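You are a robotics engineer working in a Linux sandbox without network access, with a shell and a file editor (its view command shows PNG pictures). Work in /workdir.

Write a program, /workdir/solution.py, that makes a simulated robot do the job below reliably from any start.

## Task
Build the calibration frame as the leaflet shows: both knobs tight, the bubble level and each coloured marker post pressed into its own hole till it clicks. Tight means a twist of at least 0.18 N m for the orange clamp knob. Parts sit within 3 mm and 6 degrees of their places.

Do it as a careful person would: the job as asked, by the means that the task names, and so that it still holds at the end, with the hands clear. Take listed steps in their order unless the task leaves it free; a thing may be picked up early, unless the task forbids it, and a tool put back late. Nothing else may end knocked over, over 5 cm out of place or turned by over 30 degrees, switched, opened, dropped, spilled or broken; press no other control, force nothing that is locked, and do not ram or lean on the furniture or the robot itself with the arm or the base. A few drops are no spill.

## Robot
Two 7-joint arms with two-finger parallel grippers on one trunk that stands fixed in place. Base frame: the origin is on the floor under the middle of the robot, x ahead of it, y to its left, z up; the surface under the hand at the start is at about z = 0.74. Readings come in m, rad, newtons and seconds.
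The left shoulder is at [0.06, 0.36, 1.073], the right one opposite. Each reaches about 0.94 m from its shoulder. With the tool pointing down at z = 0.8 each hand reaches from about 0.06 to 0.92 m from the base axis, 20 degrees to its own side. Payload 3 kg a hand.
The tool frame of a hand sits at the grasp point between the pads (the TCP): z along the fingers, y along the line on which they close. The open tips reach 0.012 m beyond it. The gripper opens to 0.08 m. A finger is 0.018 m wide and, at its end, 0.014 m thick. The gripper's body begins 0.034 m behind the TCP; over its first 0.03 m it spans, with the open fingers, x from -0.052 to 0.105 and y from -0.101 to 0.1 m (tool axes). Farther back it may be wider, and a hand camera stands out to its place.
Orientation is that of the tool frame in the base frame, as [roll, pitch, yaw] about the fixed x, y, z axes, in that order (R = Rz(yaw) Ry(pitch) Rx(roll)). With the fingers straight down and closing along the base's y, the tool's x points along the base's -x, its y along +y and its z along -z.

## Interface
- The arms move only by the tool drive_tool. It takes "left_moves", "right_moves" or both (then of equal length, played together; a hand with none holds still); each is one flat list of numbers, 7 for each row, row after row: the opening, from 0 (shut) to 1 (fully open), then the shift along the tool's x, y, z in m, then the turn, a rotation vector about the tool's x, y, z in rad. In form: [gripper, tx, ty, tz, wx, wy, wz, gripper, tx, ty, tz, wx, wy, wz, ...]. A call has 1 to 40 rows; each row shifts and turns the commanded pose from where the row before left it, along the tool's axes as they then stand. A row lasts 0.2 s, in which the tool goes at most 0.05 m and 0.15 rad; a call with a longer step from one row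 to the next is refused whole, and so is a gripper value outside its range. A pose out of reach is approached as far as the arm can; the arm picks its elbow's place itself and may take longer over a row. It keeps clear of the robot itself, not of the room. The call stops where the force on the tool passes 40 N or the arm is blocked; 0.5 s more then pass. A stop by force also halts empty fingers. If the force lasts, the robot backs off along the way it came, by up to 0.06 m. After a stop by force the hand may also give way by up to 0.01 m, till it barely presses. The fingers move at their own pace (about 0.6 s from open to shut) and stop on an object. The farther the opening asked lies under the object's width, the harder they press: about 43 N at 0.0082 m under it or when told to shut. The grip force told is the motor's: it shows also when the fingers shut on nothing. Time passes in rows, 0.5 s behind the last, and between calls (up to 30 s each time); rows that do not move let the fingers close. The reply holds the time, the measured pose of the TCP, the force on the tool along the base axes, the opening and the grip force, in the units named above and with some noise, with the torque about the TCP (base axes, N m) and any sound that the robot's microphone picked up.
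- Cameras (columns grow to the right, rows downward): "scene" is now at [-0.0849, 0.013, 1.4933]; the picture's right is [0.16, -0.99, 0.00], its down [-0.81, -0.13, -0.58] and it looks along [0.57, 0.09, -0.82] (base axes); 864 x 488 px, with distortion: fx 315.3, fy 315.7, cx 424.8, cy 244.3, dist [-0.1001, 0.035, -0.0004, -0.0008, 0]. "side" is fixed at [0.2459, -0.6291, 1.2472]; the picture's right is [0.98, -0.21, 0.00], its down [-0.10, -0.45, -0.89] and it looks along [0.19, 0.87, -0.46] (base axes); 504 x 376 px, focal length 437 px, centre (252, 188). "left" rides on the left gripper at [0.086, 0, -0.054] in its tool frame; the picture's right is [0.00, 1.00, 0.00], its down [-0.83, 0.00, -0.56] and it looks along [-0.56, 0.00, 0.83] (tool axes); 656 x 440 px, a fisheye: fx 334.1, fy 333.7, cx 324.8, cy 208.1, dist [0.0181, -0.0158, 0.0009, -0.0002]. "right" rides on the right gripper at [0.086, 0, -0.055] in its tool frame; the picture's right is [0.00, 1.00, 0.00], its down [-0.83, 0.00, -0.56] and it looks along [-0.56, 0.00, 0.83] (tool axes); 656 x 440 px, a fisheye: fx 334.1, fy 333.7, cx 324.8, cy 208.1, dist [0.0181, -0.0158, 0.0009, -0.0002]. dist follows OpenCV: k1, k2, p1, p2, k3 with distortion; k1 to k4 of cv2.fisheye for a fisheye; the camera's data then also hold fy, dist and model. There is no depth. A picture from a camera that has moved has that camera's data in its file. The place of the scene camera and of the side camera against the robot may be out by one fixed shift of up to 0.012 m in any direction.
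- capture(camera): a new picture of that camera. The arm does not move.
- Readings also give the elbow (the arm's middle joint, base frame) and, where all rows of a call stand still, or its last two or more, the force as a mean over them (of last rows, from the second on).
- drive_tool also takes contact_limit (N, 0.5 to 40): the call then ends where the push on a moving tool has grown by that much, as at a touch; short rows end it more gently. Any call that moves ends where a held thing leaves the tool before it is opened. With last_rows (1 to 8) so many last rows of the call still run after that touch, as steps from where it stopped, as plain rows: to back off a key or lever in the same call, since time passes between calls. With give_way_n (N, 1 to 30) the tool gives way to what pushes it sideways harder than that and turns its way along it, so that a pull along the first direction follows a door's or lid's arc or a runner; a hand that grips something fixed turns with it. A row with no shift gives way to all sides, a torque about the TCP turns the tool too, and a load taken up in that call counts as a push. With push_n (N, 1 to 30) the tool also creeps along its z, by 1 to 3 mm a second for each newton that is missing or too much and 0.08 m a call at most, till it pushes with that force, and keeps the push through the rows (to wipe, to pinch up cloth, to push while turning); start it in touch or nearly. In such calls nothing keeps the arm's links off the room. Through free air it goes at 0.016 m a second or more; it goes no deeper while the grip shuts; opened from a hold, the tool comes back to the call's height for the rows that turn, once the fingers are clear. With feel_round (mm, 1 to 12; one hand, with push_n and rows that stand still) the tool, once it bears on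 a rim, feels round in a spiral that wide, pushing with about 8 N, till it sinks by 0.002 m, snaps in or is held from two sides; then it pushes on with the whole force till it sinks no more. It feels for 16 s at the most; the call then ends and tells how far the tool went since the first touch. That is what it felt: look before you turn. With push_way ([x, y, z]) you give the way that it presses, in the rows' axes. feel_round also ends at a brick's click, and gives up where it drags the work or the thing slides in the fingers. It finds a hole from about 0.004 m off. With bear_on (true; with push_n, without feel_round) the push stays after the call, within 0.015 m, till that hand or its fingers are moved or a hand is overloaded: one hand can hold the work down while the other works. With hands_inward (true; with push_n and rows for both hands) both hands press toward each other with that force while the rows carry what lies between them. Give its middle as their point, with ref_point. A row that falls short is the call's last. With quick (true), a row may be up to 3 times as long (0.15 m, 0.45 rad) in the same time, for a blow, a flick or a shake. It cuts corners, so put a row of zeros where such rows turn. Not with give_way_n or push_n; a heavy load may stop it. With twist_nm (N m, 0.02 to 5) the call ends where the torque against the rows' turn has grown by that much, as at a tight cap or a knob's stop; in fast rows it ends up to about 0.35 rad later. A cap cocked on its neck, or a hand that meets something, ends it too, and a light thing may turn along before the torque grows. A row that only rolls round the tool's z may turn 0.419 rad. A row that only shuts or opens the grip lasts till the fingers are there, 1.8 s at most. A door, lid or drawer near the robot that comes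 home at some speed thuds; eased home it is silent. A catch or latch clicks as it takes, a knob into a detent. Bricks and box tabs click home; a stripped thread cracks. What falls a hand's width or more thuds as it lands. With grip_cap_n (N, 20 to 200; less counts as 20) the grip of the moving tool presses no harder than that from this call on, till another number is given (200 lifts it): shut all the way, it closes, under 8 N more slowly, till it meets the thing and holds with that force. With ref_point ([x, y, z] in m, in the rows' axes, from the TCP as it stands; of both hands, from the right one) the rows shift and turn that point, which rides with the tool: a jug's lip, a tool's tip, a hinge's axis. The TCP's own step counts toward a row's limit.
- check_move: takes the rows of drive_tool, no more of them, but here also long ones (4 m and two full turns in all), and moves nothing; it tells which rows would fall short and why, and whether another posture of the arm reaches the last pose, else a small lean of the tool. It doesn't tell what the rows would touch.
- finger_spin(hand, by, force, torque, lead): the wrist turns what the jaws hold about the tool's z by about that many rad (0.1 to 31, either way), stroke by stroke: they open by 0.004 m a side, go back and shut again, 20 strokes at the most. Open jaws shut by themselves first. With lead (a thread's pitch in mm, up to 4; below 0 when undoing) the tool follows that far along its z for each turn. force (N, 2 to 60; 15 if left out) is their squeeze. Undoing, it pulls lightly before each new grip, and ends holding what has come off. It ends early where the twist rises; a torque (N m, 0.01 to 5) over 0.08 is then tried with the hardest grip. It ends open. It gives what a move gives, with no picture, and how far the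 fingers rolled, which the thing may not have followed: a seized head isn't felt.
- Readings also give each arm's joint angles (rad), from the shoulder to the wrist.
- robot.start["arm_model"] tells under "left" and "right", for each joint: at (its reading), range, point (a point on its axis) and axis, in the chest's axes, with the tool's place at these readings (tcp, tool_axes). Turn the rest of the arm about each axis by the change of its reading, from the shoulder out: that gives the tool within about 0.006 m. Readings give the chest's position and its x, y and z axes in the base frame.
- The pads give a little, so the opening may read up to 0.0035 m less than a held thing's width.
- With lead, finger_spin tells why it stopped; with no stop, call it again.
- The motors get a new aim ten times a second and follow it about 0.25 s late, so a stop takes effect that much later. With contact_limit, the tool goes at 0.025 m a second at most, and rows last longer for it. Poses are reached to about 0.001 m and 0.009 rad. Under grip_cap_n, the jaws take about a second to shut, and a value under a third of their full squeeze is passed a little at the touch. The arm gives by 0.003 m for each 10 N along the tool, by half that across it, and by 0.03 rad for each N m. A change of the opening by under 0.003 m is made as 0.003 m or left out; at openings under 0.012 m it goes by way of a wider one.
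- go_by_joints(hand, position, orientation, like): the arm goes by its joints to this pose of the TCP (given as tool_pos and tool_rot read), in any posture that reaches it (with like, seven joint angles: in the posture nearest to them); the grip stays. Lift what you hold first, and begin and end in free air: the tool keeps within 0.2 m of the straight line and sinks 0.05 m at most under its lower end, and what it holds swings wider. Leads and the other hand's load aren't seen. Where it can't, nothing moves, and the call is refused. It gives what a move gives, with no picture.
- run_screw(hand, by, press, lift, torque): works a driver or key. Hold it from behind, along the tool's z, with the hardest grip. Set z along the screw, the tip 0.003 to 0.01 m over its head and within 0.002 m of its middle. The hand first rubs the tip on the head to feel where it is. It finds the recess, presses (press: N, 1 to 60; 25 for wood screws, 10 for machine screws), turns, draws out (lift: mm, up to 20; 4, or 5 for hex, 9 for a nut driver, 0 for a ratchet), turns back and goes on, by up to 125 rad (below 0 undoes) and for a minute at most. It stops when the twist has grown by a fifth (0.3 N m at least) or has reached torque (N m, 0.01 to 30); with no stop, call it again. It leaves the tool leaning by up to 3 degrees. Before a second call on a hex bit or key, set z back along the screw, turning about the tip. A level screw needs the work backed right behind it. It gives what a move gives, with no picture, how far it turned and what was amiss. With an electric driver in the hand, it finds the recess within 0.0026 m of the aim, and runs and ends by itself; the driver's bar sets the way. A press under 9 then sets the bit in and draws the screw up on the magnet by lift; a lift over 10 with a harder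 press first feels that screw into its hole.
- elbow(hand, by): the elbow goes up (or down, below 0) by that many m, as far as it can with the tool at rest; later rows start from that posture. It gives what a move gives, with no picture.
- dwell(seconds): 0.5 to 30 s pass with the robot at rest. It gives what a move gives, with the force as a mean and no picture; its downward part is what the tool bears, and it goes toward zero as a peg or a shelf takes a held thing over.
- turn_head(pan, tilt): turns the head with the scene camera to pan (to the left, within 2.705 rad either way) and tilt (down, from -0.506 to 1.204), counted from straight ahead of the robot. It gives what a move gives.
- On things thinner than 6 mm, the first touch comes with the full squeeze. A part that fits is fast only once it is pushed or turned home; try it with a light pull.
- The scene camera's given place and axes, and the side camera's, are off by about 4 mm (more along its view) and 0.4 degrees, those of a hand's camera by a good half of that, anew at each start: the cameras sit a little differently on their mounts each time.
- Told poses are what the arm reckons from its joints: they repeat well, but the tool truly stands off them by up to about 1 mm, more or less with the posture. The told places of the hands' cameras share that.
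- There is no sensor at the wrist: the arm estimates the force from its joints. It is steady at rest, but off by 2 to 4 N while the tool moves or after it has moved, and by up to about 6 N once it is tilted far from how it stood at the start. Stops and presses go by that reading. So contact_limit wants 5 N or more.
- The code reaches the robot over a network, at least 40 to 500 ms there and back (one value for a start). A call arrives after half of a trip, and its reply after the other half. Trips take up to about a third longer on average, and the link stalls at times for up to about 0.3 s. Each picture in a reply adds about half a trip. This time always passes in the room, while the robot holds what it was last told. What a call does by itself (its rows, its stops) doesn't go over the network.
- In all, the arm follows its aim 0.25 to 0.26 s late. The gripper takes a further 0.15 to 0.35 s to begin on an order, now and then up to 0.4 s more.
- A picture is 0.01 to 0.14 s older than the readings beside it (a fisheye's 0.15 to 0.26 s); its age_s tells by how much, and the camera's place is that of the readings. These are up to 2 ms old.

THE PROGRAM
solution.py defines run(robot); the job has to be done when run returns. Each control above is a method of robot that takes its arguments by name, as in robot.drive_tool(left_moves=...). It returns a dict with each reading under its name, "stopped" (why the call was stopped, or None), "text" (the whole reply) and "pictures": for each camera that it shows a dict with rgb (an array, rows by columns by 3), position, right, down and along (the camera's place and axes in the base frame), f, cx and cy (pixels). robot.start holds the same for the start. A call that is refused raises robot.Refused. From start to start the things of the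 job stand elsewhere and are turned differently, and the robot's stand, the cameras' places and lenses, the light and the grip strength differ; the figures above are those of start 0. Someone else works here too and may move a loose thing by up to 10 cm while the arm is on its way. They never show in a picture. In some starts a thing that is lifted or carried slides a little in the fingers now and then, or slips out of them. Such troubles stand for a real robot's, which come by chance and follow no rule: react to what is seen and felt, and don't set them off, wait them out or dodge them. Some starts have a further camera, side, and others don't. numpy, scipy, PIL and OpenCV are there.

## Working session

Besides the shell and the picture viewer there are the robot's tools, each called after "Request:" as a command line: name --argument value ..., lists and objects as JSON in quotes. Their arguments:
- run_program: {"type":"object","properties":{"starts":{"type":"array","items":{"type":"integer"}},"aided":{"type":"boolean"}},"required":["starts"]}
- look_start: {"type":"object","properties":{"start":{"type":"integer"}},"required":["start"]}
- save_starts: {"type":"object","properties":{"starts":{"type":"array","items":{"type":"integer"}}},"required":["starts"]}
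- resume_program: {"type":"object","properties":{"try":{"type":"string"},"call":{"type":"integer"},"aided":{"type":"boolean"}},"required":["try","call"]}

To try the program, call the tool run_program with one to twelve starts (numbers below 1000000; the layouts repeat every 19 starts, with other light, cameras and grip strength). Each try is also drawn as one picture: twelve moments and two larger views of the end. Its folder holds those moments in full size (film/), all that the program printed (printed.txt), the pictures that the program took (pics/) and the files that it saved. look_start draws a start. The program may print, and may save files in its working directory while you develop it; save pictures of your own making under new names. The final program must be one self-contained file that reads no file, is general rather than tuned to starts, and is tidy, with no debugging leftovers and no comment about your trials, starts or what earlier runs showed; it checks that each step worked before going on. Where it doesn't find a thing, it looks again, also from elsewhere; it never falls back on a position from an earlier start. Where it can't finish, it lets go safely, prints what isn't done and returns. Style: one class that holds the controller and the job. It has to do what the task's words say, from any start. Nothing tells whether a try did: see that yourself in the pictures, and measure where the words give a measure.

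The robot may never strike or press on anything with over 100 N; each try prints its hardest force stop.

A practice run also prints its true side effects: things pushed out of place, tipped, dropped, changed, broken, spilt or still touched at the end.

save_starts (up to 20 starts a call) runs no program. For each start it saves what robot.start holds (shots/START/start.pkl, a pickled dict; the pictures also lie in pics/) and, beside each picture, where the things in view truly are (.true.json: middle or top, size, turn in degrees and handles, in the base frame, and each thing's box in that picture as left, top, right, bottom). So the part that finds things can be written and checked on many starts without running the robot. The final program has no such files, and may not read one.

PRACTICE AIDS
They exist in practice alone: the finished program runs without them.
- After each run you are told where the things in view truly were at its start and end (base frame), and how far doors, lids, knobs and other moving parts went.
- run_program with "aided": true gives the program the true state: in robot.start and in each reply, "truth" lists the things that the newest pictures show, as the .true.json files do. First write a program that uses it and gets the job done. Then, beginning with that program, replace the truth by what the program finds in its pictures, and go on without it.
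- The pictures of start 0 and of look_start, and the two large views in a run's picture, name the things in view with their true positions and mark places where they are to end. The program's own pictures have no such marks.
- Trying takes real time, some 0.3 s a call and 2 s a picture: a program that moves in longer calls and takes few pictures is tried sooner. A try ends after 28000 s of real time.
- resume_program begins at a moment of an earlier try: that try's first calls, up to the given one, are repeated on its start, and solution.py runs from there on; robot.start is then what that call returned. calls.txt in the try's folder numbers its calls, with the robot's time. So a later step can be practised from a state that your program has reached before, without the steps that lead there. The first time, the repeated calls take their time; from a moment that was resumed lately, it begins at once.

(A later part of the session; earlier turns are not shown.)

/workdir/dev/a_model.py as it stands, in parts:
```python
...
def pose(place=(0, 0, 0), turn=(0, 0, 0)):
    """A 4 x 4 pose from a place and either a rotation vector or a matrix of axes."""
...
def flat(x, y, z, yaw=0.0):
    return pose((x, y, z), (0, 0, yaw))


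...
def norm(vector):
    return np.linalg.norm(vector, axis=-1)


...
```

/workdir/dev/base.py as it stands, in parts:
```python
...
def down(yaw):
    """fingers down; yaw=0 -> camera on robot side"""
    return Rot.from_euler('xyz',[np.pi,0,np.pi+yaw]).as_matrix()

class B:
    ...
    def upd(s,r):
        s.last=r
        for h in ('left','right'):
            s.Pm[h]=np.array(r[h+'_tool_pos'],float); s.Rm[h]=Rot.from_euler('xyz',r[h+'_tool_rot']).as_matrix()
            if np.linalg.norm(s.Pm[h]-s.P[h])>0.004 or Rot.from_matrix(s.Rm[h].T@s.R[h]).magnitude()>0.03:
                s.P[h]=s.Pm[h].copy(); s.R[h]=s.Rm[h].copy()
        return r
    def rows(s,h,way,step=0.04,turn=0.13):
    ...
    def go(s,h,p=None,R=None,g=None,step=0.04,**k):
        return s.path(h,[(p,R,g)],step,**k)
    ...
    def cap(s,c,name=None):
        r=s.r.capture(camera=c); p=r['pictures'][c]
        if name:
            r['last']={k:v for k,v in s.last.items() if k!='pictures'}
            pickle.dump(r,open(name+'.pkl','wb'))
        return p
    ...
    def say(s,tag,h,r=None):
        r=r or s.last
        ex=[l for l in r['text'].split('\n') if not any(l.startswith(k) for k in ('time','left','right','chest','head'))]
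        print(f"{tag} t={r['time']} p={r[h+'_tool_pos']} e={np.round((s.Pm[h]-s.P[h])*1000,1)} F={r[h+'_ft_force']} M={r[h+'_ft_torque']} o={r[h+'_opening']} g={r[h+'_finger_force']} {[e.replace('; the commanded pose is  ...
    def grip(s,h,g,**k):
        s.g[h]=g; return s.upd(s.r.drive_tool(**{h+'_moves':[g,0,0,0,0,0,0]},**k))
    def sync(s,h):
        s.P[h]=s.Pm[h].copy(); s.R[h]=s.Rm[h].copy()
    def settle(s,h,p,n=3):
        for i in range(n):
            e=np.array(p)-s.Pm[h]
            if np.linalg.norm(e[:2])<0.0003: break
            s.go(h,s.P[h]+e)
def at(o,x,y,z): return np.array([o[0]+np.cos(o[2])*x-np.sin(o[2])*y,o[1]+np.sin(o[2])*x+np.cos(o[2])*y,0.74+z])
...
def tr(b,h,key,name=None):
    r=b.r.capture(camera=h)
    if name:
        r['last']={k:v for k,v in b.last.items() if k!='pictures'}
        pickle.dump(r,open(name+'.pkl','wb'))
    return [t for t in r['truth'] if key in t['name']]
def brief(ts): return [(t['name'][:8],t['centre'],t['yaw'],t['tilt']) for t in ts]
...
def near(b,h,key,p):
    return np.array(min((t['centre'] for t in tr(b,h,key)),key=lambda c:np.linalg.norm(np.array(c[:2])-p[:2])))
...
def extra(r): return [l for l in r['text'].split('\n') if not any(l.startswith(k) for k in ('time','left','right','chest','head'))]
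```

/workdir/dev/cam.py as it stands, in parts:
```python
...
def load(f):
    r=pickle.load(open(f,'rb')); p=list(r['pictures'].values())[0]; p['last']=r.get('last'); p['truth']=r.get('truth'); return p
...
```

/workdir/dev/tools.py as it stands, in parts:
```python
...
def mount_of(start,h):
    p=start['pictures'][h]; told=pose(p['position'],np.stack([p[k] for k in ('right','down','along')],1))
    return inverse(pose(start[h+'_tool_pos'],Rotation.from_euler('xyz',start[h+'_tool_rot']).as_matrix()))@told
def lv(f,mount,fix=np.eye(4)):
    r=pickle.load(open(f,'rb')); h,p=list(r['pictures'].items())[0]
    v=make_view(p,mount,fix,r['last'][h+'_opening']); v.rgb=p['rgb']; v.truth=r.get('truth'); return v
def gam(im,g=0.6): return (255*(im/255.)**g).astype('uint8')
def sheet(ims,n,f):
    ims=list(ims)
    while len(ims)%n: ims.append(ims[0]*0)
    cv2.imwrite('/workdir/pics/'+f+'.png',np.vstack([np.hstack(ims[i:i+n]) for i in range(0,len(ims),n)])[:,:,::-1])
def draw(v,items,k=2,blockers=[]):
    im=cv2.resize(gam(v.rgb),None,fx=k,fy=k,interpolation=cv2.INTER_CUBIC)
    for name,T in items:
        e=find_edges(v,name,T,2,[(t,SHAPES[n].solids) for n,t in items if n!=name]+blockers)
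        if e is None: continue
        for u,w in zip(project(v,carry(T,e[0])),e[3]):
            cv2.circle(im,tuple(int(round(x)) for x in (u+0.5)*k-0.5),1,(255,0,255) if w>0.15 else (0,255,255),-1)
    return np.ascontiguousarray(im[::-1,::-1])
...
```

Request:
resume_program --try "014_start0" --call 226 --aided true

```text
start 0: the program ran to its end; ended at 398 s after 15 calls; force stops 1, the hardest at 40 N; side effects: none; picture: runs/015_start0/film.png
truly, at the start (base frame, m): steel corner piece middle [0.472, 0.091, 0.758], turned -19.0 degrees; long frame arm middle [0.497, 0.421, 0.753], turned -169.0 degrees; short frame arm middle [0.581, 0.203, 0.753], turned 93.0 degrees; orange clamp knob middle [0.638, -0.062, 0.746], turned -18.0 degrees; orange clamp knob middle [0.433, 0.245, 0.746], turned 123.0 degrees; bubble level middle [0.559, -0.128, 0.75], turned 56.0 degrees; yellow marker post middle [0.47, -0.094, 0.748], turned -140.0 degrees; red marker post middle [0.447, -0.18, 0.791], turned 180.0 degrees; green marker post middle [0.333, -0.087, 0.748], turned 146.0 degrees; blue marker post middle [0.543, -0.18, 0.797], turned 180.0 degrees; white marker post middle [0.591, -0.18, 0.785], turned 180.0 degrees; calibration frame leaflet middle [0.829, 0.103, 0.873], turned -92.0 degrees
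truly, at the end (base frame, m): steel corner piece middle [0.471, 0.093, 0.759], turned -23.0 degrees; long frame arm middle [0.556, 0.027, 0.753], turned -21.0 degrees; short frame arm middle [0.468, 0.169, 0.753], turned 69.0 degrees; orange clamp knob middle [0.638, -0.062, 0.746], turned -18.0 degrees; orange clamp knob middle [0.494, 0.05, 0.772], turned -97.0 degrees; bubble level middle [0.566, -0.049, 0.75], turned 97.0 degrees; yellow marker post middle [0.47, -0.094, 0.748], turned -140.0 degrees; red marker post middle [0.447, -0.18, 0.791], turned 180.0 degrees; green marker post middle [0.333, -0.087, 0.748], turned 146.0 degrees; blue marker post middle [0.543, -0.18, 0.797], turned 180.0 degrees; white marker post middle [0.591, -0.18, 0.785], turned 180.0 degrees; white spacer middle [0.395, -0.475, 0.753], turned -90.0 degrees; white spacer middle [0.395, -0.53, 0.753], turned -90.0 degrees; battery pack middle [0.485, -0.5, 0.751], turned -90.0 degrees; calibration frame leaflet middle [0.852, 0.172, 0.873], turned -89.0 degrees; gear motor middle [0.485, -0.623, 0.752], turned 90.0 degrees
0 t=388.6 p=[0.5153, -0.0433, 0.7544] e=[-2.3 -0.1  0.9] F=[-1.0, 0.4, -0.2] M=[-0.18, -0.08, -0.04] o=0.0 g=30.7 ['stops so far: 1, the hardest at 40 N']
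[('bubble l', [0.566, -0.049, 0.75], 97.0, 0)]
1 t=389.7 p=[0.5154, -0.0433, 0.7544] e=[-2.2 -0.1  1.9] F=[-1.0, 0.5, 2.0] M=[-0.18, -0.07, -0.04] o=0.0 g=31.2 ['stops so far: 1, the hardest at 40 N']
2 t=390.7 p=[0.5154, -0.0433, 0.7543] e=[-2.2 -0.1  2.8] F=[-1.6, 1.1, 4.2] M=[-0.16, -0.04, -0.03] o=0.0 g=30.7 ['stops so far: 1, the hardest at 40 N']
3 t=391.7 p=[0.5154, -0.0433, 0.7543] e=[0. 0. 0.] F=[-2.2, 1.5, 6.3] M=[-0.13, -0.04, -0.05] o=0.0 g=30.7 ['stops so far: 1, the hardest at 40 N']
[('bubble l', [0.566, -0.049, 0.75], 97.0, 0)]
4 t=392.8 p=[0.5154, -0.0433, 0.7543] e=[0. 0. 1.] F=[-5.1, 2.4, 9.2] M=[-0.1, 0.02, -0.01] o=0.0 g=30.7 ['stops so far: 1, the hardest at 40 N']
5 t=393.8 p=[0.5154, -0.0433, 0.7543] e=[0. 0. 2.] F=[-6.5, 5.3, 12.0] M=[-0.07, 0.05, -0.02] o=0.0 g=30.4 ['stops so far: 1, the hardest at 40 N']
6 t=394.8 p=[0.5154, -0.0433, 0.7543] e=[0. 0. 3.] F=[-7.0, 5.8, 13.8] M=[-0.06, 0.06, -0.04] o=0.0 g=30.8 ['stops so far: 1, the hardest at 40 N']
[('bubble l', [0.566, -0.049, 0.75], 97.0, 0)]
7 t=395.9 p=[0.5154, -0.0433, 0.7543] e=[0. 0. 0.] F=[-7.8, 6.3, 16.1] M=[-0.03, 0.09, -0.04] o=0.0 g=30.5 ['stops so far: 1, the hardest at 40 N']
8 t=396.9 p=[0.5154, -0.0433, 0.7543] e=[0. 0. 1.] F=[-8.3, 6.8, 18.2] M=[-0.01, 0.12, -0.03] o=0.0 g=30.5 ['stops so far: 1, the hardest at 40 N']
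9 t=397.9 p=[0.5154, -0.0433, 0.7543] e=[0. 0. 2.] F=[-9.0, 7.4, 20.3] M=[-0.01, 0.12, 0.0] o=0.0 g=31.0 ['stops so far: 1, the hardest at 40 N']
[('bubble l', [0.566, -0.049, 0.75], 97.0, 0)]
[('bubble l', [0.566, -0.049, 0.75], 97.0, 0)]
```

```bash
cd /workdir; cat dev/base.py > solution.py; cat >> solution.py <<'EOF'
def press(b,h,n=14):
    for i in range(n):
        r=b.go(h,b.P[h]-[0,0,0.001],step=0.001); print(i,r[h+'_tool_pos'][2],r[h+'_ft_force'],extra(r))
        if 'click' in r['text'] or r[h+'_ft_force'][2]>30: break
def run(robot):
    b=B(robot); h='left'; b.upd(robot.start); b.sync(h); b.sync('right')
    b.grip('right',0.6); b.go('right',b.P['right']+[-0.0,0,0.05]); b.go('right',[0.5,-0.2,1.05],down(1.5)); b.go('right',[0.35,-0.45,1.1],down(0))
    b.go(h,b.P[h]+[0,0,0.12])
    C=(0.4311,0.0766,np.radians(-22.6))
    R=down(-np.pi/2)@Rot.from_euler('y',-0.3).as_matrix()
    K=np.array([0.559,-0.128,0.74+0.019])
    b.go(h,K+[0,0.03,0.14],R,0.6)
    for i in range(2):
        K[:2]=near(b,h,'level',K)[:2]; b.go(h,K-R[:,2]*(0.06-0.03*i),R,0.6)
    print(K); b.settle(h,K-R[:,2]*0.03); b.go(h,b.P[h]+R[:,2]*0.03,contact_limit=8); b.grip(h,0); b.say('grip',h)
    b.go(h,K+[0,0.02,0.07])
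    R=down(C[2]+0.8)@Rot.from_euler('y',-0.3).as_matrix()
    q=at(C,0.0,0,0.022+0.019+0.004); b.go(h,q+[0,0,0.04],R); b.go(h,q); b.settle(h,q)
    loc=lambda: np.round(Rot.from_euler('z',-C[2]).apply(b.Pm[h]-at(C,0,0,0.014+0.019))*1000,1)
    r=b.go(h,b.P[h]-[0,0,0.015],step=0.002,contact_limit=6); b.sync(h); print(loc(),extra(r))
    press(b,h); print(loc(),brief(tr(b,h,'level','lev2'))); b.sync(h)
    b.grip(h,0.55); b.go(h,b.P[h]+[0,0,0.14]); print(brief(tr(b,h,'level','lev3')+tr(b,h,'steel')))
    P=np.array([0.447,-0.18,0.744+0.093-0.0095+0.003]); R=down(-np.pi/2)
    b.go(h,P+[0,0,0.08],R,0.5); P[:2]=near(b,h,'red',P)[:2];b.go(h,P+[0,0,0.03]); b.settle(h,P+[0,0,0.03]); b.go(h,b.P[h]-[0,0,0.03],contact_limit=8); b.grip(h,0); b.say('grip',h)
    b.go(h,P+[0,0,0.06])
    S=(0.468,0.169,np.radians(69)); 
    q0=at(S,0.158-0.0995,0,0.026+0.093-0.0065+0.002); b.go(h,q0+[0,0,0.04],down(0))
    for k,(dx,dy) in enumerate([(2,0),(1,0),(0,0),(-1,0),(0,1),(0,-1),(1,1),(1,-1),(-1,1),(-1,-1)]):
        q=q0+[dx/1000,dy/1000,0]; b.go(h,q); b.settle(h,q)
        r=b.go(h,b.P[h]-[0,0,0.008],step=0.002,contact_limit=6); e=np.round((b.Pm[h]-q0)*1000,1); print(dx,dy,e,r['stopped'] is not None,brief(tr(b,h,'red',f'red{k}'))); b.sync(h)
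        if e[2]<-4: break
    else: return
    press(b,h); print(brief(tr(b,h,'red','redin'))); b.sync(h)
    b.go(h,b.P[h]+[0,0,0.001],step=0.001); b.go(h,b.P[h]+[0,0,0.001],step=0.001); b.say('pull',h)
    b.grip(h,0.55); b.go(h,b.P[h]+[0,0,0.05]); print(brief(tr(b,h,'red','redout')+tr(b,h,'steel')))
EOF
```

```text
(no output)
```

Request:
resume_program --try "013_start0" --call 201 --aided true

```text
start 0: the program ran to its end; ended at 463 s after 109 calls; force stops 6, the hardest at 48 N; side effects: none; picture: runs/016_start0/film.png
truly, at the start (base frame, m): steel corner piece middle [0.472, 0.091, 0.758], turned -19.0 degrees; long frame arm middle [0.497, 0.421, 0.753], turned -169.0 degrees; short frame arm middle [0.581, 0.203, 0.753], turned 93.0 degrees; orange clamp knob middle [0.638, -0.062, 0.746], turned -18.0 degrees; orange clamp knob middle [0.433, 0.245, 0.746], turned 123.0 degrees; bubble level middle [0.559, -0.128, 0.75], turned 56.0 degrees; yellow marker post middle [0.47, -0.094, 0.748], turned -140.0 degrees; red marker post middle [0.447, -0.18, 0.791], turned 180.0 degrees; green marker post middle [0.333, -0.087, 0.748], turned 146.0 degrees; blue marker post middle [0.543, -0.18, 0.797], turned 180.0 degrees; white marker post middle [0.591, -0.18, 0.785], turned 180.0 degrees; calibration frame leaflet middle [0.829, 0.103, 0.873], turned -92.0 degrees
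truly, at the end (base frame, m): steel corner piece middle [0.471, 0.093, 0.759], turned -23.0 degrees; long frame arm middle [0.556, 0.027, 0.753], turned -21.0 degrees; short frame arm middle [0.47, 0.169, 0.753], turned 67.0 degrees; orange clamp knob middle [0.638, -0.062, 0.746], turned -18.0 degrees; orange clamp knob middle [0.494, 0.05, 0.772], turned -97.0 degrees; bubble level middle [0.431, 0.077, 0.765], turned 169.0 degrees; yellow marker post middle [0.47, -0.094, 0.748], turned -140.0 degrees; red marker post middle [0.469, 0.237, 0.765], turned -161.0 degrees; green marker post middle [0.333, -0.087, 0.748], turned 146.0 degrees; blue marker post middle [0.543, -0.18, 0.797], turned 180.0 degrees; white marker post middle [0.591, -0.18, 0.785], turned 180.0 degrees; white spacer middle [0.395, -0.475, 0.753], turned -90.0 degrees; white spacer middle [0.395, -0.53, 0.753], turned -90.0 degrees; calibration frame leaflet middle [0.852, 0.172, 0.873], turned -89.0 degrees; battery pack middle [0.485, -0.5, 0.751], turned -90.0 degrees; gear motor middle [0.485, -0.623, 0.752], turned 90.0 degrees
9 []
[-0.8 -0.1  5.8] ["stopped in row 5 (left hand): the force on the tool changed by as much as was asked; the commanded pose now lies on the row's line, as far along as the tool got"]
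0 0.7777 [-0.7, -0.7, -1.0] []
1 0.777 [-3.3, -0.8, 0.2] []
2 0.7766 [-1.7, -0.3, 1.2] []
3 0.7765 [-5.1, 0.7, 5.8] []
4 0.7765 [-8.8, 3.6, 16.6] []
5 0.7765 [-4.9, 1.3, 10.4] []
6 0.7763 [-6.1, 2.9, 14.8] []
7 0.7763 [-6.2, 3.7, 18.2] []
8 0.7763 [-6.7, 4.5, 22.0] []
9 0.7763 [-6.6, 4.3, 21.0] []
10 0.7763 [-6.9, 5.1, 24.0] []
11 0.7763 [-7.3, 5.8, 26.9] []
12 0.7762 [-7.0, 4.7, 31.8] []
[-0.5 -0.1  3.2] [('bubble l', [0.431, 0.077, 0.767], 169.0, 0)]
[('bubble l', [0.431, 0.077, 0.765], 169.0, 0), ('steel co', [0.471, 0.093, 0.759], -23.0, 0)]
grip t=409.4 p=[0.4473, -0.1803, 0.83] e=[ 1.   0.2 -0.3] F=[-0.2, -1.7, -0.1] M=[0.09, -0.03, -0.04] o=0.017 g=42.9 []
2 0 [ 4.9 -0.9  6.1] True [('red mark', [0.495, 0.222, 0.813], -90.0, 2)]
1 0 [2.2 0.7 5.6] True [('red mark', [0.494, 0.224, 0.813], -90.0, 5)]
0 0 [ 0.1 -0.   4.5] True [('red mark', [0.493, 0.224, 0.813], -90.0, 7)]
-1 0 [-0.4 -1.7  3.6] True [('red mark', [0.494, 0.222, 0.813], -90.0, 8)]
0 1 [1.4 1.4 3.4] True [('red mark', [0.495, 0.224, 0.813], -90.0, 8)]
0 -1 [ 1.8 -2.9  2.3] True [('red mark', [0.497, 0.222, 0.812], -90.0, 10)]
1 1 [1.6 1.5 0.8] True [('red mark', [0.499, 0.223, 0.811], -90.0, 13)]
1 -1 [ 1.  -1.2 -6.9] True [('red mark', [0.498, 0.221, 0.803], -90.0, 13)]
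0 0.8476 [-0.9, 0.1, 2.8] ['stops so far: 6, the hardest at 48 N']
1 0.8475 [-1.7, 0.4, 6.0] ['stops so far: 6, the hardest at 48 N']
2 0.8475 [-2.2, 0.6, 9.4] ['stops so far: 6, the hardest at 48 N']
3 0.8475 [-2.7, 0.6, 12.3] ['stops so far: 6, the hardest at 48 N']
4 0.8478 [-2.9, 0.0, 14.9] ['stops so far: 6, the hardest at 48 N']
5 0.8477 [-2.5, 0.4, 16.8] ['stops so far: 6, the hardest at 48 N']
6 0.8474 [-3.1, 1.1, 21.0] ['stops so far: 6, the hardest at 48 N']
7 0.8474 [-3.6, 0.2, 20.4] ['stops so far: 6, the hardest at 48 N']
8 0.8474 [-4.4, 1.1, 24.3] ['stops so far: 6, the hardest at 48 N']
9 0.8474 [-5.0, 0.8, 27.7] ['stops so far: 6, the hardest at 48 N']
10 0.8474 [-5.5, -0.2, 30.4] ['stops so far: 6, the hardest at 48 N']
[('red mark', [0.5, 0.22, 0.803], -90.0, 12)]
pull t=459.6 p=[0.4933, 0.2218, 0.8474] e=[ 0.3  0.1 -2. ] F=[-4.3, -0.7, 23.9] M=[-0.04, -0.21, -0.16] o=0.0174 g=42.5 ['stops so far: 6, the hardest at 48 N']
[('red mark', [0.469, 0.237, 0.765], -161.0, 114), ('steel co', [0.471, 0.093, 0.759], -23.0, 0)]
```

```bash
cd /workdir; awk '$2>384 && $2<412' runs/016_start0/calls.txt | tr '\n' ';' | sed 's/ s drive_tool//g'; python3 - <<'EOF'
s=open('/workdir/solution.py').read()
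i=s.index("    loc=lambda: np.round(Rot.from_euler('z',-C[2])")
s=s[:i]+'''    b.go(h,b.P[h]-[0,0,0.015],step=0.002,contact_limit=6); b.sync(h); print(b.Pm[h]-q)
    b.grip(h,0.55); b.go(h,b.P[h]+[0,0,0.04]); b.go(h,at(C,0,0,0.055),down(C[2]+0.8),0); b.grip(h,0); print(brief(tr(b,h,'level','lev2')))
    r=b.go(h,b.P[h]-[0,0,0.015],step=0.002,contact_limit=6); b.sync(h); print(b.Pm[h],extra(r))
    press(b,h); b.sync(h)
    b.go(h,b.P[h]+[0,0,0.14]); print(brief(tr(b,h,'level','lev3')+tr(b,h,'steel')))
    P=np.array([0.447,-0.18,0.744+0.093-0.0095-0.017]); R=down(-np.pi/2)
    b.go(h,P+[0,0,0.1],R,0.45); P[:2]=near(b,h,'red',P)[:2];b.go(h,P+[0,0,0.045]); b.settle(h,P+[0,0,0.045]); b.go(h,b.P[h]-[0,0,0.045],contact_limit=8); b.grip(h,0); b.say('grip',h)
    print(brief(tr(b,h,'red','redgrip')))
    b.go(h,P+[0,0,0.06])
    S=(0.468,0.169,np.radians(69)); 
    q0=at(S,0.158-0.0995,0,0.026+0.093-0.0095-0.017+0.002); b.go(h,q0+[0,0,0.04],down(0)); print(brief(tr(b,h,'red','redover')))
    b.go(h,q0+[0.002,0,0.015])
    for k,(dx,dy) in enumerate([(2,0),(1,0),(0,0),(-1,0),(0,1),(0,-1),(1,1),(1,-1),(-1,1),(-1,-1)]):
        q=np.array([q0[0]+dx/1000,q0[1]+dy/1000,b.Pm[h][2]+0.002]); b.go(h,b.P[h]+[0,0,0.002]); b.go(h,q); b.settle(h,q)
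        r=b.go(h,b.P[h]*[1,1,0]+[0,0,q0[2]-0.008],step=0.002,contact_limit=6); e=np.round((b.Pm[h]-q0)*1000,1); print(dx,dy,e,r['stopped'] is not None,brief(tr(b,h,'red',f'red{k}'))); b.sync(h)
        if e[2]<-4: break
    else: return
    press(b,h); print(brief(tr(b,h,'red','redin'))); b.sync(h)
    b.go(h,b.P[h]+[0,0,0.001],step=0.001); b.go(h,b.P[h]+[0,0,0.001],step=0.001); b.say('pull',h)
    b.grip(h,0.45); b.go(h,b.P[h]+[0,0,0.07]); print(brief(tr(b,h,'red','redout')+tr(b,h,'steel')))
'''
open('/workdir/solution.py','w').write(s)
EOF
```

```text
222 384.3;223 385.3;224 386.3;225 387.3;226 388.2;227 389.4;228 390.4;229 391.3;230 392.3;231 393.3;232 394.3;233 395.3;234 396.2;235 396.3 s capture;236 398.3;237 399.8;238 399.8 s capture;239 400.0 s capture;240 403.8;241 403.9 s capture;242 404.9;243 405.7;244 406.5;245 408.3;246 409.4;247 410.4;
```

Request:
resume_program --try "013_start0" --call 201 --aided true

```text
start 0: the program ran to its end; ended at 447 s after 83 calls; force stops 0; side effects: none; picture: runs/017_start0/film.png
truly, at the start (base frame, m): steel corner piece middle [0.472, 0.091, 0.758], turned -19.0 degrees; long frame arm middle [0.497, 0.421, 0.753], turned -169.0 degrees; short frame arm middle [0.581, 0.203, 0.753], turned 93.0 degrees; orange clamp knob middle [0.638, -0.062, 0.746], turned -18.0 degrees; orange clamp knob middle [0.433, 0.245, 0.746], turned 123.0 degrees; bubble level middle [0.559, -0.128, 0.75], turned 56.0 degrees; yellow marker post middle [0.47, -0.094, 0.748], turned -140.0 degrees; red marker post middle [0.447, -0.18, 0.791], turned 180.0 degrees; green marker post middle [0.333, -0.087, 0.748], turned 146.0 degrees; blue marker post middle [0.543, -0.18, 0.797], turned 180.0 degrees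; white marker post middle [0.591, -0.18, 0.785], turned 180.0 degrees; calibration frame leaflet middle [0.829, 0.103, 0.873], turned -92.0 degrees
truly, at the end (base frame, m): steel corner piece middle [0.471, 0.093, 0.759], turned -23.0 degrees; long frame arm middle [0.556, 0.027, 0.753], turned -21.0 degrees; short frame arm middle [0.469, 0.169, 0.753], turned 68.0 degrees; orange clamp knob middle [0.638, -0.062, 0.746], turned -18.0 degrees; orange clamp knob middle [0.494, 0.05, 0.772], turned -97.0 degrees; bubble level middle [0.431, 0.077, 0.764], turned 170.0 degrees; yellow marker post middle [0.47, -0.094, 0.748], turned -140.0 degrees; red marker post middle [0.492, 0.223, 0.803], turned -91.0 degrees; green marker post middle [0.333, -0.087, 0.748], turned 146.0 degrees; blue marker post middle [0.543, -0.18, 0.797], turned 180.0 degrees; white marker post middle [0.591, -0.18, 0.785], turned 180.0 degrees; white spacer middle [0.395, -0.475, 0.753], turned -90.0 degrees; white spacer middle [0.395, -0.53, 0.753], turned -90.0 degrees; calibration frame leaflet middle [0.852, 0.172, 0.873], turned -89.0 degrees; battery pack middle [0.485, -0.5, 0.751], turned -90.0 degrees; gear motor middle [0.485, -0.623, 0.752], turned 90.0 degrees
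[ 0.559 -0.128  0.759]
grip t=373.6 p=[0.5583, -0.1279, 0.7596] e=[-1.  -0.2  0.3] F=[0.1, -1.7, 0.3] M=[-0.04, -0.21, -0.05] o=0.0248 g=42.9 []
[-0.0008  0.0002 -0.0062]
[('bubble l', [0.431, 0.077, 0.765], 169.0, 0)]
[0.4311 0.0761 0.7876] ["stopped in row 6 (left hand): the force on the tool changed by as much as was asked; the commanded pose now lies on the row's line, as far along as the tool got"]
0 0.7876 [-0.9, 0.6, 2.1] []
1 0.7875 [-1.1, -0.5, 4.2] []
2 0.7875 [-2.1, 1.6, 7.4] []
3 0.7874 [-2.4, 0.4, 9.6] []
4 0.7874 [-3.1, 0.9, 12.2] []
5 0.7873 [-3.9, 1.5, 14.9] []
6 0.7866 [-3.9, 2.8, 16.3] ['heard: snap']
7 0.7866 [-4.5, 4.6, 18.8] []
8 0.7866 [-5.2, 5.3, 22.3] []
9 0.7866 [-5.9, 5.3, 23.5] []
10 0.7866 [-6.8, 4.5, 27.2] []
11 0.7866 [-6.8, 4.9, 29.4] []
12 0.7866 [-7.4, 5.2, 31.2] []
[('bubble l', [0.431, 0.077, 0.764], 170.0, 0), ('steel co', [0.471, 0.093, 0.759], -23.0, 0)]
grip t=415.7 p=[0.4478, -0.1803, 0.8142] e=[ 0.  -0.1  0. ] F=[0.1, -1.7, -0.8] M=[0.06, 0.02, -0.06] o=0.007 g=43.3 []
[('red mark', [0.448, -0.18, 0.792], 180.0, 0)]
[('red mark', [0.488, 0.223, 0.853], -90.0, 1)]
2 0 [ 1.6 -0.1 -7.9] False [('red mark', [0.49, 0.224, 0.805], -90.0, 0)]
0 0.826 [-0.1, -0.6, 0.8] []
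1 0.8259 [-0.2, -0.3, 2.5] []
2 0.8259 [-0.9, -0.1, 5.1] []
3 0.8258 [-1.4, 0.2, 8.0] []
4 0.8258 [-2.2, 0.4, 10.7] []
5 0.8257 [-2.6, 0.7, 13.3] []
6 0.8247 [-3.0, 0.7, 13.2] ['heard: snap']
7 0.8247 [-3.7, 0.9, 16.4] []
8 0.8246 [-2.7, 0.2, 17.6] []
9 0.8247 [-4.7, 1.9, 21.3] []
10 0.8246 [-4.5, 1.6, 23.7] []
11 0.8246 [-4.9, 1.7, 26.2] []
12 0.8246 [-5.4, 2.0, 28.9] []
13 0.8245 [-6.0, 2.4, 31.5] []
[('red mark', [0.492, 0.223, 0.803], -91.0, 1)]
pull t=444.0 p=[0.4922, 0.223, 0.8245] e=[ 0.  0. -2.] F=[-2.6, 2.7, 25.8] M=[-0.21, -0.15, -0.01] o=0.007 g=43.2 []
[('red mark', [0.492, 0.223, 0.803], -91.0, 0), ('steel co', [0.471, 0.093, 0.759], -23.0, 0)]
```

```bash
cd /workdir; ls runs/004_start0/*.pkl | xargs -n1 basename | tr '\n' ' '; cat > dev/t2.py <<'EOF'
exec(open('/workdir/dev/tools.py').read())
st=pickle.load(open('/workdir/shots/0/start.pkl','rb')); M=mount_of(st,'left')
fix=pose([0.0019,0.00045,0.0005],[-0.0028,0.0014,-0.0076])
ims=[]
for nm,c in (('yellow',(0.47,-0.094)),('green',(0.333,-0.087))):
    vs=[lv(f,M,fix) for f in sorted(glob.glob('/workdir/runs/004_start0/%s*.pkl'%nm[:3]))]
    best=[]
    for a in np.arange(0,6.28,0.15):
        T=flat(*c,TABLE,a)@pose((-POSTS[nm][2]/2,0,0))@SHAPES[nm].rests[0]
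        r=fit(vs,nm,T,[0.003,0.003,0.001,0.02,0.02,0.1]); best.append((r.quality,a,r))
    q,a,r=max(best,key=lambda x:x[0]); print(nm,q,a,r.pose[:3,3],r.pose[:3,2],r.bias)
    ims.append(draw(vs[0],[(nm,r.pose)],1))
sheet(ims,2,'fit')
EOF
python3 dev/t2.py
```

```text
cor_00.pkl cor_01.pkl cor_02.pkl cor_03.pkl cor_04.pkl cor_05.pkl cor_06.pkl cor_07.pkl cor_08.pkl gre_35.pkl gre_36.pkl gre_37.pkl gre_38.pkl kno_27.pkl kno_28.pkl kno_29.pkl kno_30.pkl lon_18.pkl lon_19.pkl lon_20.pkl lon_21.pkl lon_22.pkl lon_23.pkl lon_24.pkl lon_25.pkl lon_26.pkl sho_09.pkl sho_10.pkl sho_11.pkl sho_12.pkl sho_13.pkl sho_14.pkl sho_15.pkl sho_16.pkl sho_17.pkl yel_31.pkl yel_32.pkl yel_33.pkl yel_34.pkl yellow 0.8194444444444444 0.44999999999999996 [ 0.4443 -0.117   0.7462] [0.7616 0.6457 0.055 ] [ 0.      0.     -0.1788  0.      0.      0.      0.      1.4583  0.      0.    ]
green 0.708 5.25 [ 0.3127 -0.0687  0.747 ] [ 0.7617 -0.6469  0.0363] [ 0.      0.      0.0163  0.      0.      0.     -0.5448  0.      0.      0.    ]
```

View /workdir/pics/fit.png

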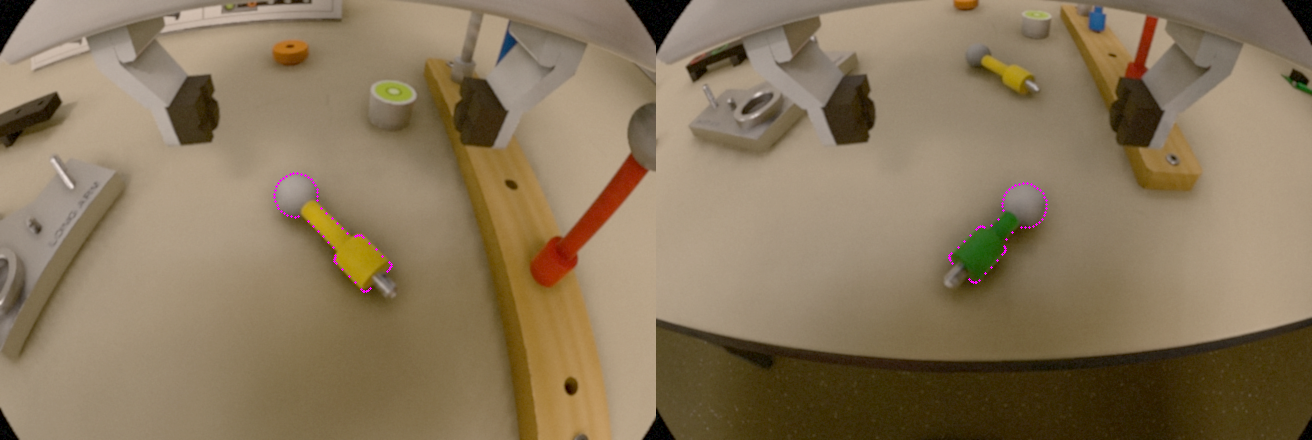

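```bash
cd /workdir; cat dev/base.py > solution.py; cat >> solution.py <<'EOF'
def axes(x,z):
    x=np.array(x,float)/np.linalg.norm(x); z=np.array(z,float)/np.linalg.norm(z); return np.stack([x,np.cross(z,x),z],1)
def chk(b,h,p,R):
    P,R0=b.P[h].copy(),b.R[h].copy(); rows=b.rows(h,[(p,R,None)],step=0.004); b.P[h],b.R[h]=P,R0
    r=b.r.check_move(**{h+'_moves':[float(v) for x in rows for v in x]}); print('chk',len(rows),r['text'][:400])
def run(robot):
    b=B(robot); h='right'; g='left'
    b.go(g,[0.45,0.35,1.1])
    u=np.array([0.7617,-0.6469,0]); K=np.array([0.3127,-0.0687,0.74+0.0135])+0.0145*u; R=down(-0.704)
    b.go(h,K+[0,0,0.16],R,0.45); print(brief(tr(b,h,'green')));b.go(h,K+[0,0,0.03]); b.settle(h,K+[0,0,0.03]); b.go(h,b.P[h]-[0,0,0.03],contact_limit=8); b.grip(h,0); b.say('grip',h)
    b.go(h,K+[0,0,0.2]); print(brief(tr(b,h,'green','g0')))
    H=np.array([0.48,0,0.97]); u=np.array([0,1,1])/2**.5; t=np.array([0,-1,1])/2**.5
    b.go(h,H+0.0145*u+0.006*t,axes(-u,-t)); b.say('pres',h); print(b.last['right_joint angles'])
    Rr=axes(-t,-u); b.go(g,H+0.15*u,Rr,0.45); b.say('recv',g); print(b.last['left_joint angles']); b.cap(g,'g1'); b.cap('scene','s1')
    chk(b,g,H+0.015*u,Rr)
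    b.go(g,H+0.08*u); b.say('recv',g);  b.cap(g,'g2')
    b.go(g,H+0.0475*u,contact_limit=8); b.say('recv',g); b.cap(g,'g3'); b.cap('side','s3'); b.say('pres',h)
    b.grip(g,0); b.say('grip',g); b.grip(h,0.45); b.say('open',h); b.go(h,b.P[h]+0.08*t); b.say('away',h); print(brief(tr(b,g,'green','g4')))
    b.go(h,[0.35,-0.45,1.1],down(0)); b.go(g,[0.45,0.1,0.95],down(0)); print(brief(tr(b,g,'green','g5')))
EOF
```

```text
(no output)
```

Request:
run_program --starts '[0]' --aided true

```text
start 0: the program ran to its end; ended at 34 s after 28 calls; force stops 0; side effects: cf green is still touched; picture: runs/018_start0/film.png
truly, at the start (base frame, m): steel corner piece middle [0.472, 0.091, 0.758], turned -19.0 degrees; long frame arm middle [0.497, 0.421, 0.753], turned -169.0 degrees; short frame arm middle [0.581, 0.203, 0.753], turned 93.0 degrees; orange clamp knob middle [0.638, -0.062, 0.746], turned -18.0 degrees; orange clamp knob middle [0.433, 0.245, 0.746], turned 123.0 degrees; bubble level middle [0.559, -0.128, 0.75], turned 56.0 degrees; yellow marker post middle [0.47, -0.094, 0.748], turned -140.0 degrees; red marker post middle [0.447, -0.18, 0.791], turned 180.0 degrees; green marker post middle [0.333, -0.087, 0.748], turned 146.0 degrees; blue marker post middle [0.543, -0.18, 0.797], turned 180.0 degrees; white marker post middle [0.591, -0.18, 0.785], turned 180.0 degrees; calibration frame leaflet middle [0.829, 0.103, 0.873], turned -92.0 degrees
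truly, at the end (base frame, m): steel corner piece middle [0.472, 0.091, 0.758], turned -19.0 degrees; long frame arm middle [0.497, 0.421, 0.753], turned -169.0 degrees; short frame arm middle [0.581, 0.203, 0.753], turned 93.0 degrees; orange clamp knob middle [0.638, -0.062, 0.746], turned -18.0 degrees; orange clamp knob middle [0.433, 0.245, 0.746], turned 123.0 degrees; bubble level middle [0.559, -0.128, 0.75], turned 56.0 degrees; yellow marker post middle [0.47, -0.094, 0.748], turned -140.0 degrees; red marker post middle [0.447, -0.18, 0.791], turned 180.0 degrees; green marker post middle [0.452, 0.1, 0.93], turned 6.0 degrees; blue marker post middle [0.543, -0.18, 0.797], turned 180.0 degrees; white marker post middle [0.591, -0.18, 0.785], turned 180.0 degrees; white spacer middle [0.395, -0.475, 0.753], turned -90.0 degrees; white spacer middle [0.395, -0.53, 0.753], turned -90.0 degrees; battery pack middle [0.485, -0.5, 0.751], turned -90.0 degrees; calibration frame leaflet middle [0.829, 0.103, 0.873], turned -92.0 degrees; gear motor middle [0.485, -0.623, 0.752], turned 90.0 degrees
[('green ma', [0.333, -0.087, 0.748], 146.0, 87)]
grip t=10.4 p=[0.3238, -0.0778, 0.7535] e=[0.3 0.3 0.1] F=[1.1, 0.8, 0.0] M=[-0.03, 0.15, 0.12] o=0.0137 g=42.9 []
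[('green ma', [0.333, -0.086, 0.95], -159.0, 87)]
pres t=16.7 p=[0.4799, 0.0064, 0.9852] e=[-0.1  0.4  0.7] F=[-0.4, -2.8, -2.8] M=[0.27, -0.12, 0.09] o=0.0137 g=42.9 []
[1.194, 0.061, -0.574, 2.347, 1.302, 0.665, -1.986]
recv t=20.1 p=[0.4801, 0.1073, 1.0763] e=[0.1 1.2 0.2] F=[-0.1, 0.3, 1.0] M=[-0.23, 0.07, 0.01] o=0.0355 g=0.0 []
[0.909, -0.307, -0.517, 2.482, 0.853, 0.785, -1.766]
chk 34 every row is in reach
recv t=21.4 p=[0.4799, 0.0575, 1.0277] e=[-0.1  0.9  1.1] F=[1.4, 0.5, 0.7] M=[-0.18, 0.09, -0.11] o=0.0355 g=0.0 []
recv t=23.5 p=[0.4803, 0.0343, 1.0038] e=[0.3 0.7 0.2] F=[0.1, -0.3, 0.8] M=[-0.13, -0.03, -0.14] o=0.0355 g=0.1 []
pres t=23.5 p=[0.4795, 0.0063, 0.9849] e=[-0.5  0.3  0.4] F=[-0.8, -3.5, -3.4] M=[0.56, -0.15, 0.03] o=0.0137 g=42.8 []
grip t=25.0 p=[0.48, 0.0344, 1.0038] e=[0.  0.8 0.2] F=[0.3, -0.8, 0.2] M=[-0.15, 0.06, -0.17] o=0.0174 g=43.3 []
open t=26.2 p=[0.4799, 0.006, 0.9848] e=[-0.1 -0.   0.3] F=[0.7, -2.8, -4.3] M=[0.54, -0.04, 0.15] o=0.0355 g=0.1 []
away t=27.1 p=[0.48, -0.05, 1.0415] e=[0.  0.6 0.4] F=[0.0, -1.9, -2.2] M=[0.24, -0.04, 0.13] o=0.0355 g=0.0 []
[('green ma', [0.48, 0.018, 0.991], -83.0, 42)]
[('green ma', [0.452, 0.1, 0.93], 6.0, 3)]
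```

```bash
cd /workdir; python3 - <<'EOF'
exec(open('/workdir/dev/tools.py').read())
ims=[]
for n in 'g0 g2 g3 g5 s1 s3'.split():
    r=pickle.load(open(f'runs/018_start0/{n}.pkl','rb')); p=list(r['pictures'].values())[0]['rgb']
    if n[0]=='g': p=p[::-1,::-1]
    ims.append(cv2.resize(gam(p,0.8),(492,330)))
sheet(ims,3,'hand')
EOF
```

```text
(no output)
```

View /workdir/pics/hand.png

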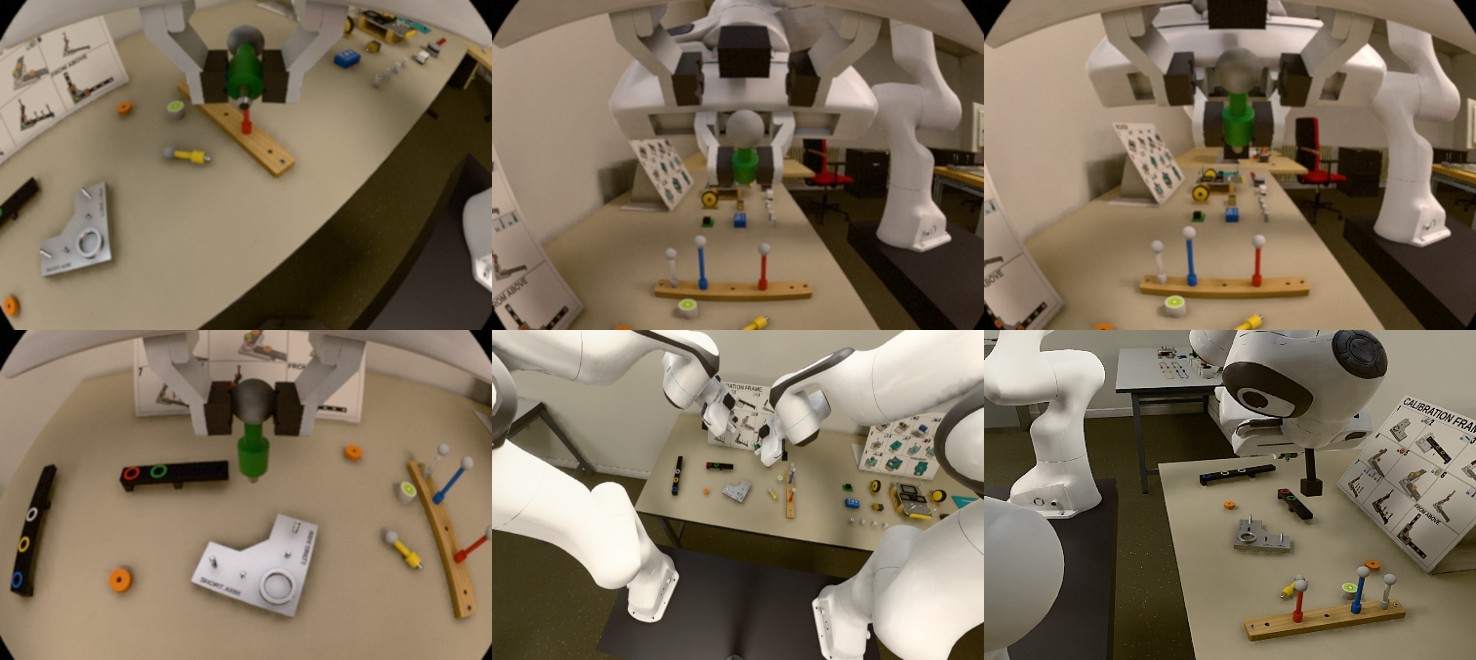

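```bash
cd /workdir; cat dev/base.py > solution.py; cat >> solution.py <<'EOF'
def run(robot):
    b=B(robot); out=[]
    for h,s in (('left',1),('right',-1)):
        b.go(h,b.P[h]*[1,1,0]+[0,0,1.12],None,1); b.go(h,[0.3,0.52*s,1.14],down(0))
    for h,s in (('left',1),('right',-1)):
        for x,y,z,a in [(0.34,0.36,0.30,0),(0.56,0.25,0.24,0),(0.58,0.32,0.28,-1.5),(0.56,0.05,0.26,1.1),(0.34,0.02,0.30,0)]:
            r=b.go(h,[x,y*s,0.74+z],down(a*s)); b.upd(robot.dwell(seconds=0.5))
            if r['stopped'] or np.linalg.norm(b.Pm[h]-[x,y*s,0.74+z])>0.003: b.say('x',h,r)
            r=robot.capture(camera=h); out.append((h,r['pictures'][h],{k:v for k,v in b.last.items() if k not in('pictures','truth')},r.get('truth')))
        b.go(h,[0.3,0.52*s,1.14],down(0))
    st=dict(robot.start); st['pictures']={h:st['pictures'][h] for h in ('left','right')}
    pickle.dump((st,out),open('survey.pkl','wb'))
EOF
```

```text
(no output)
```

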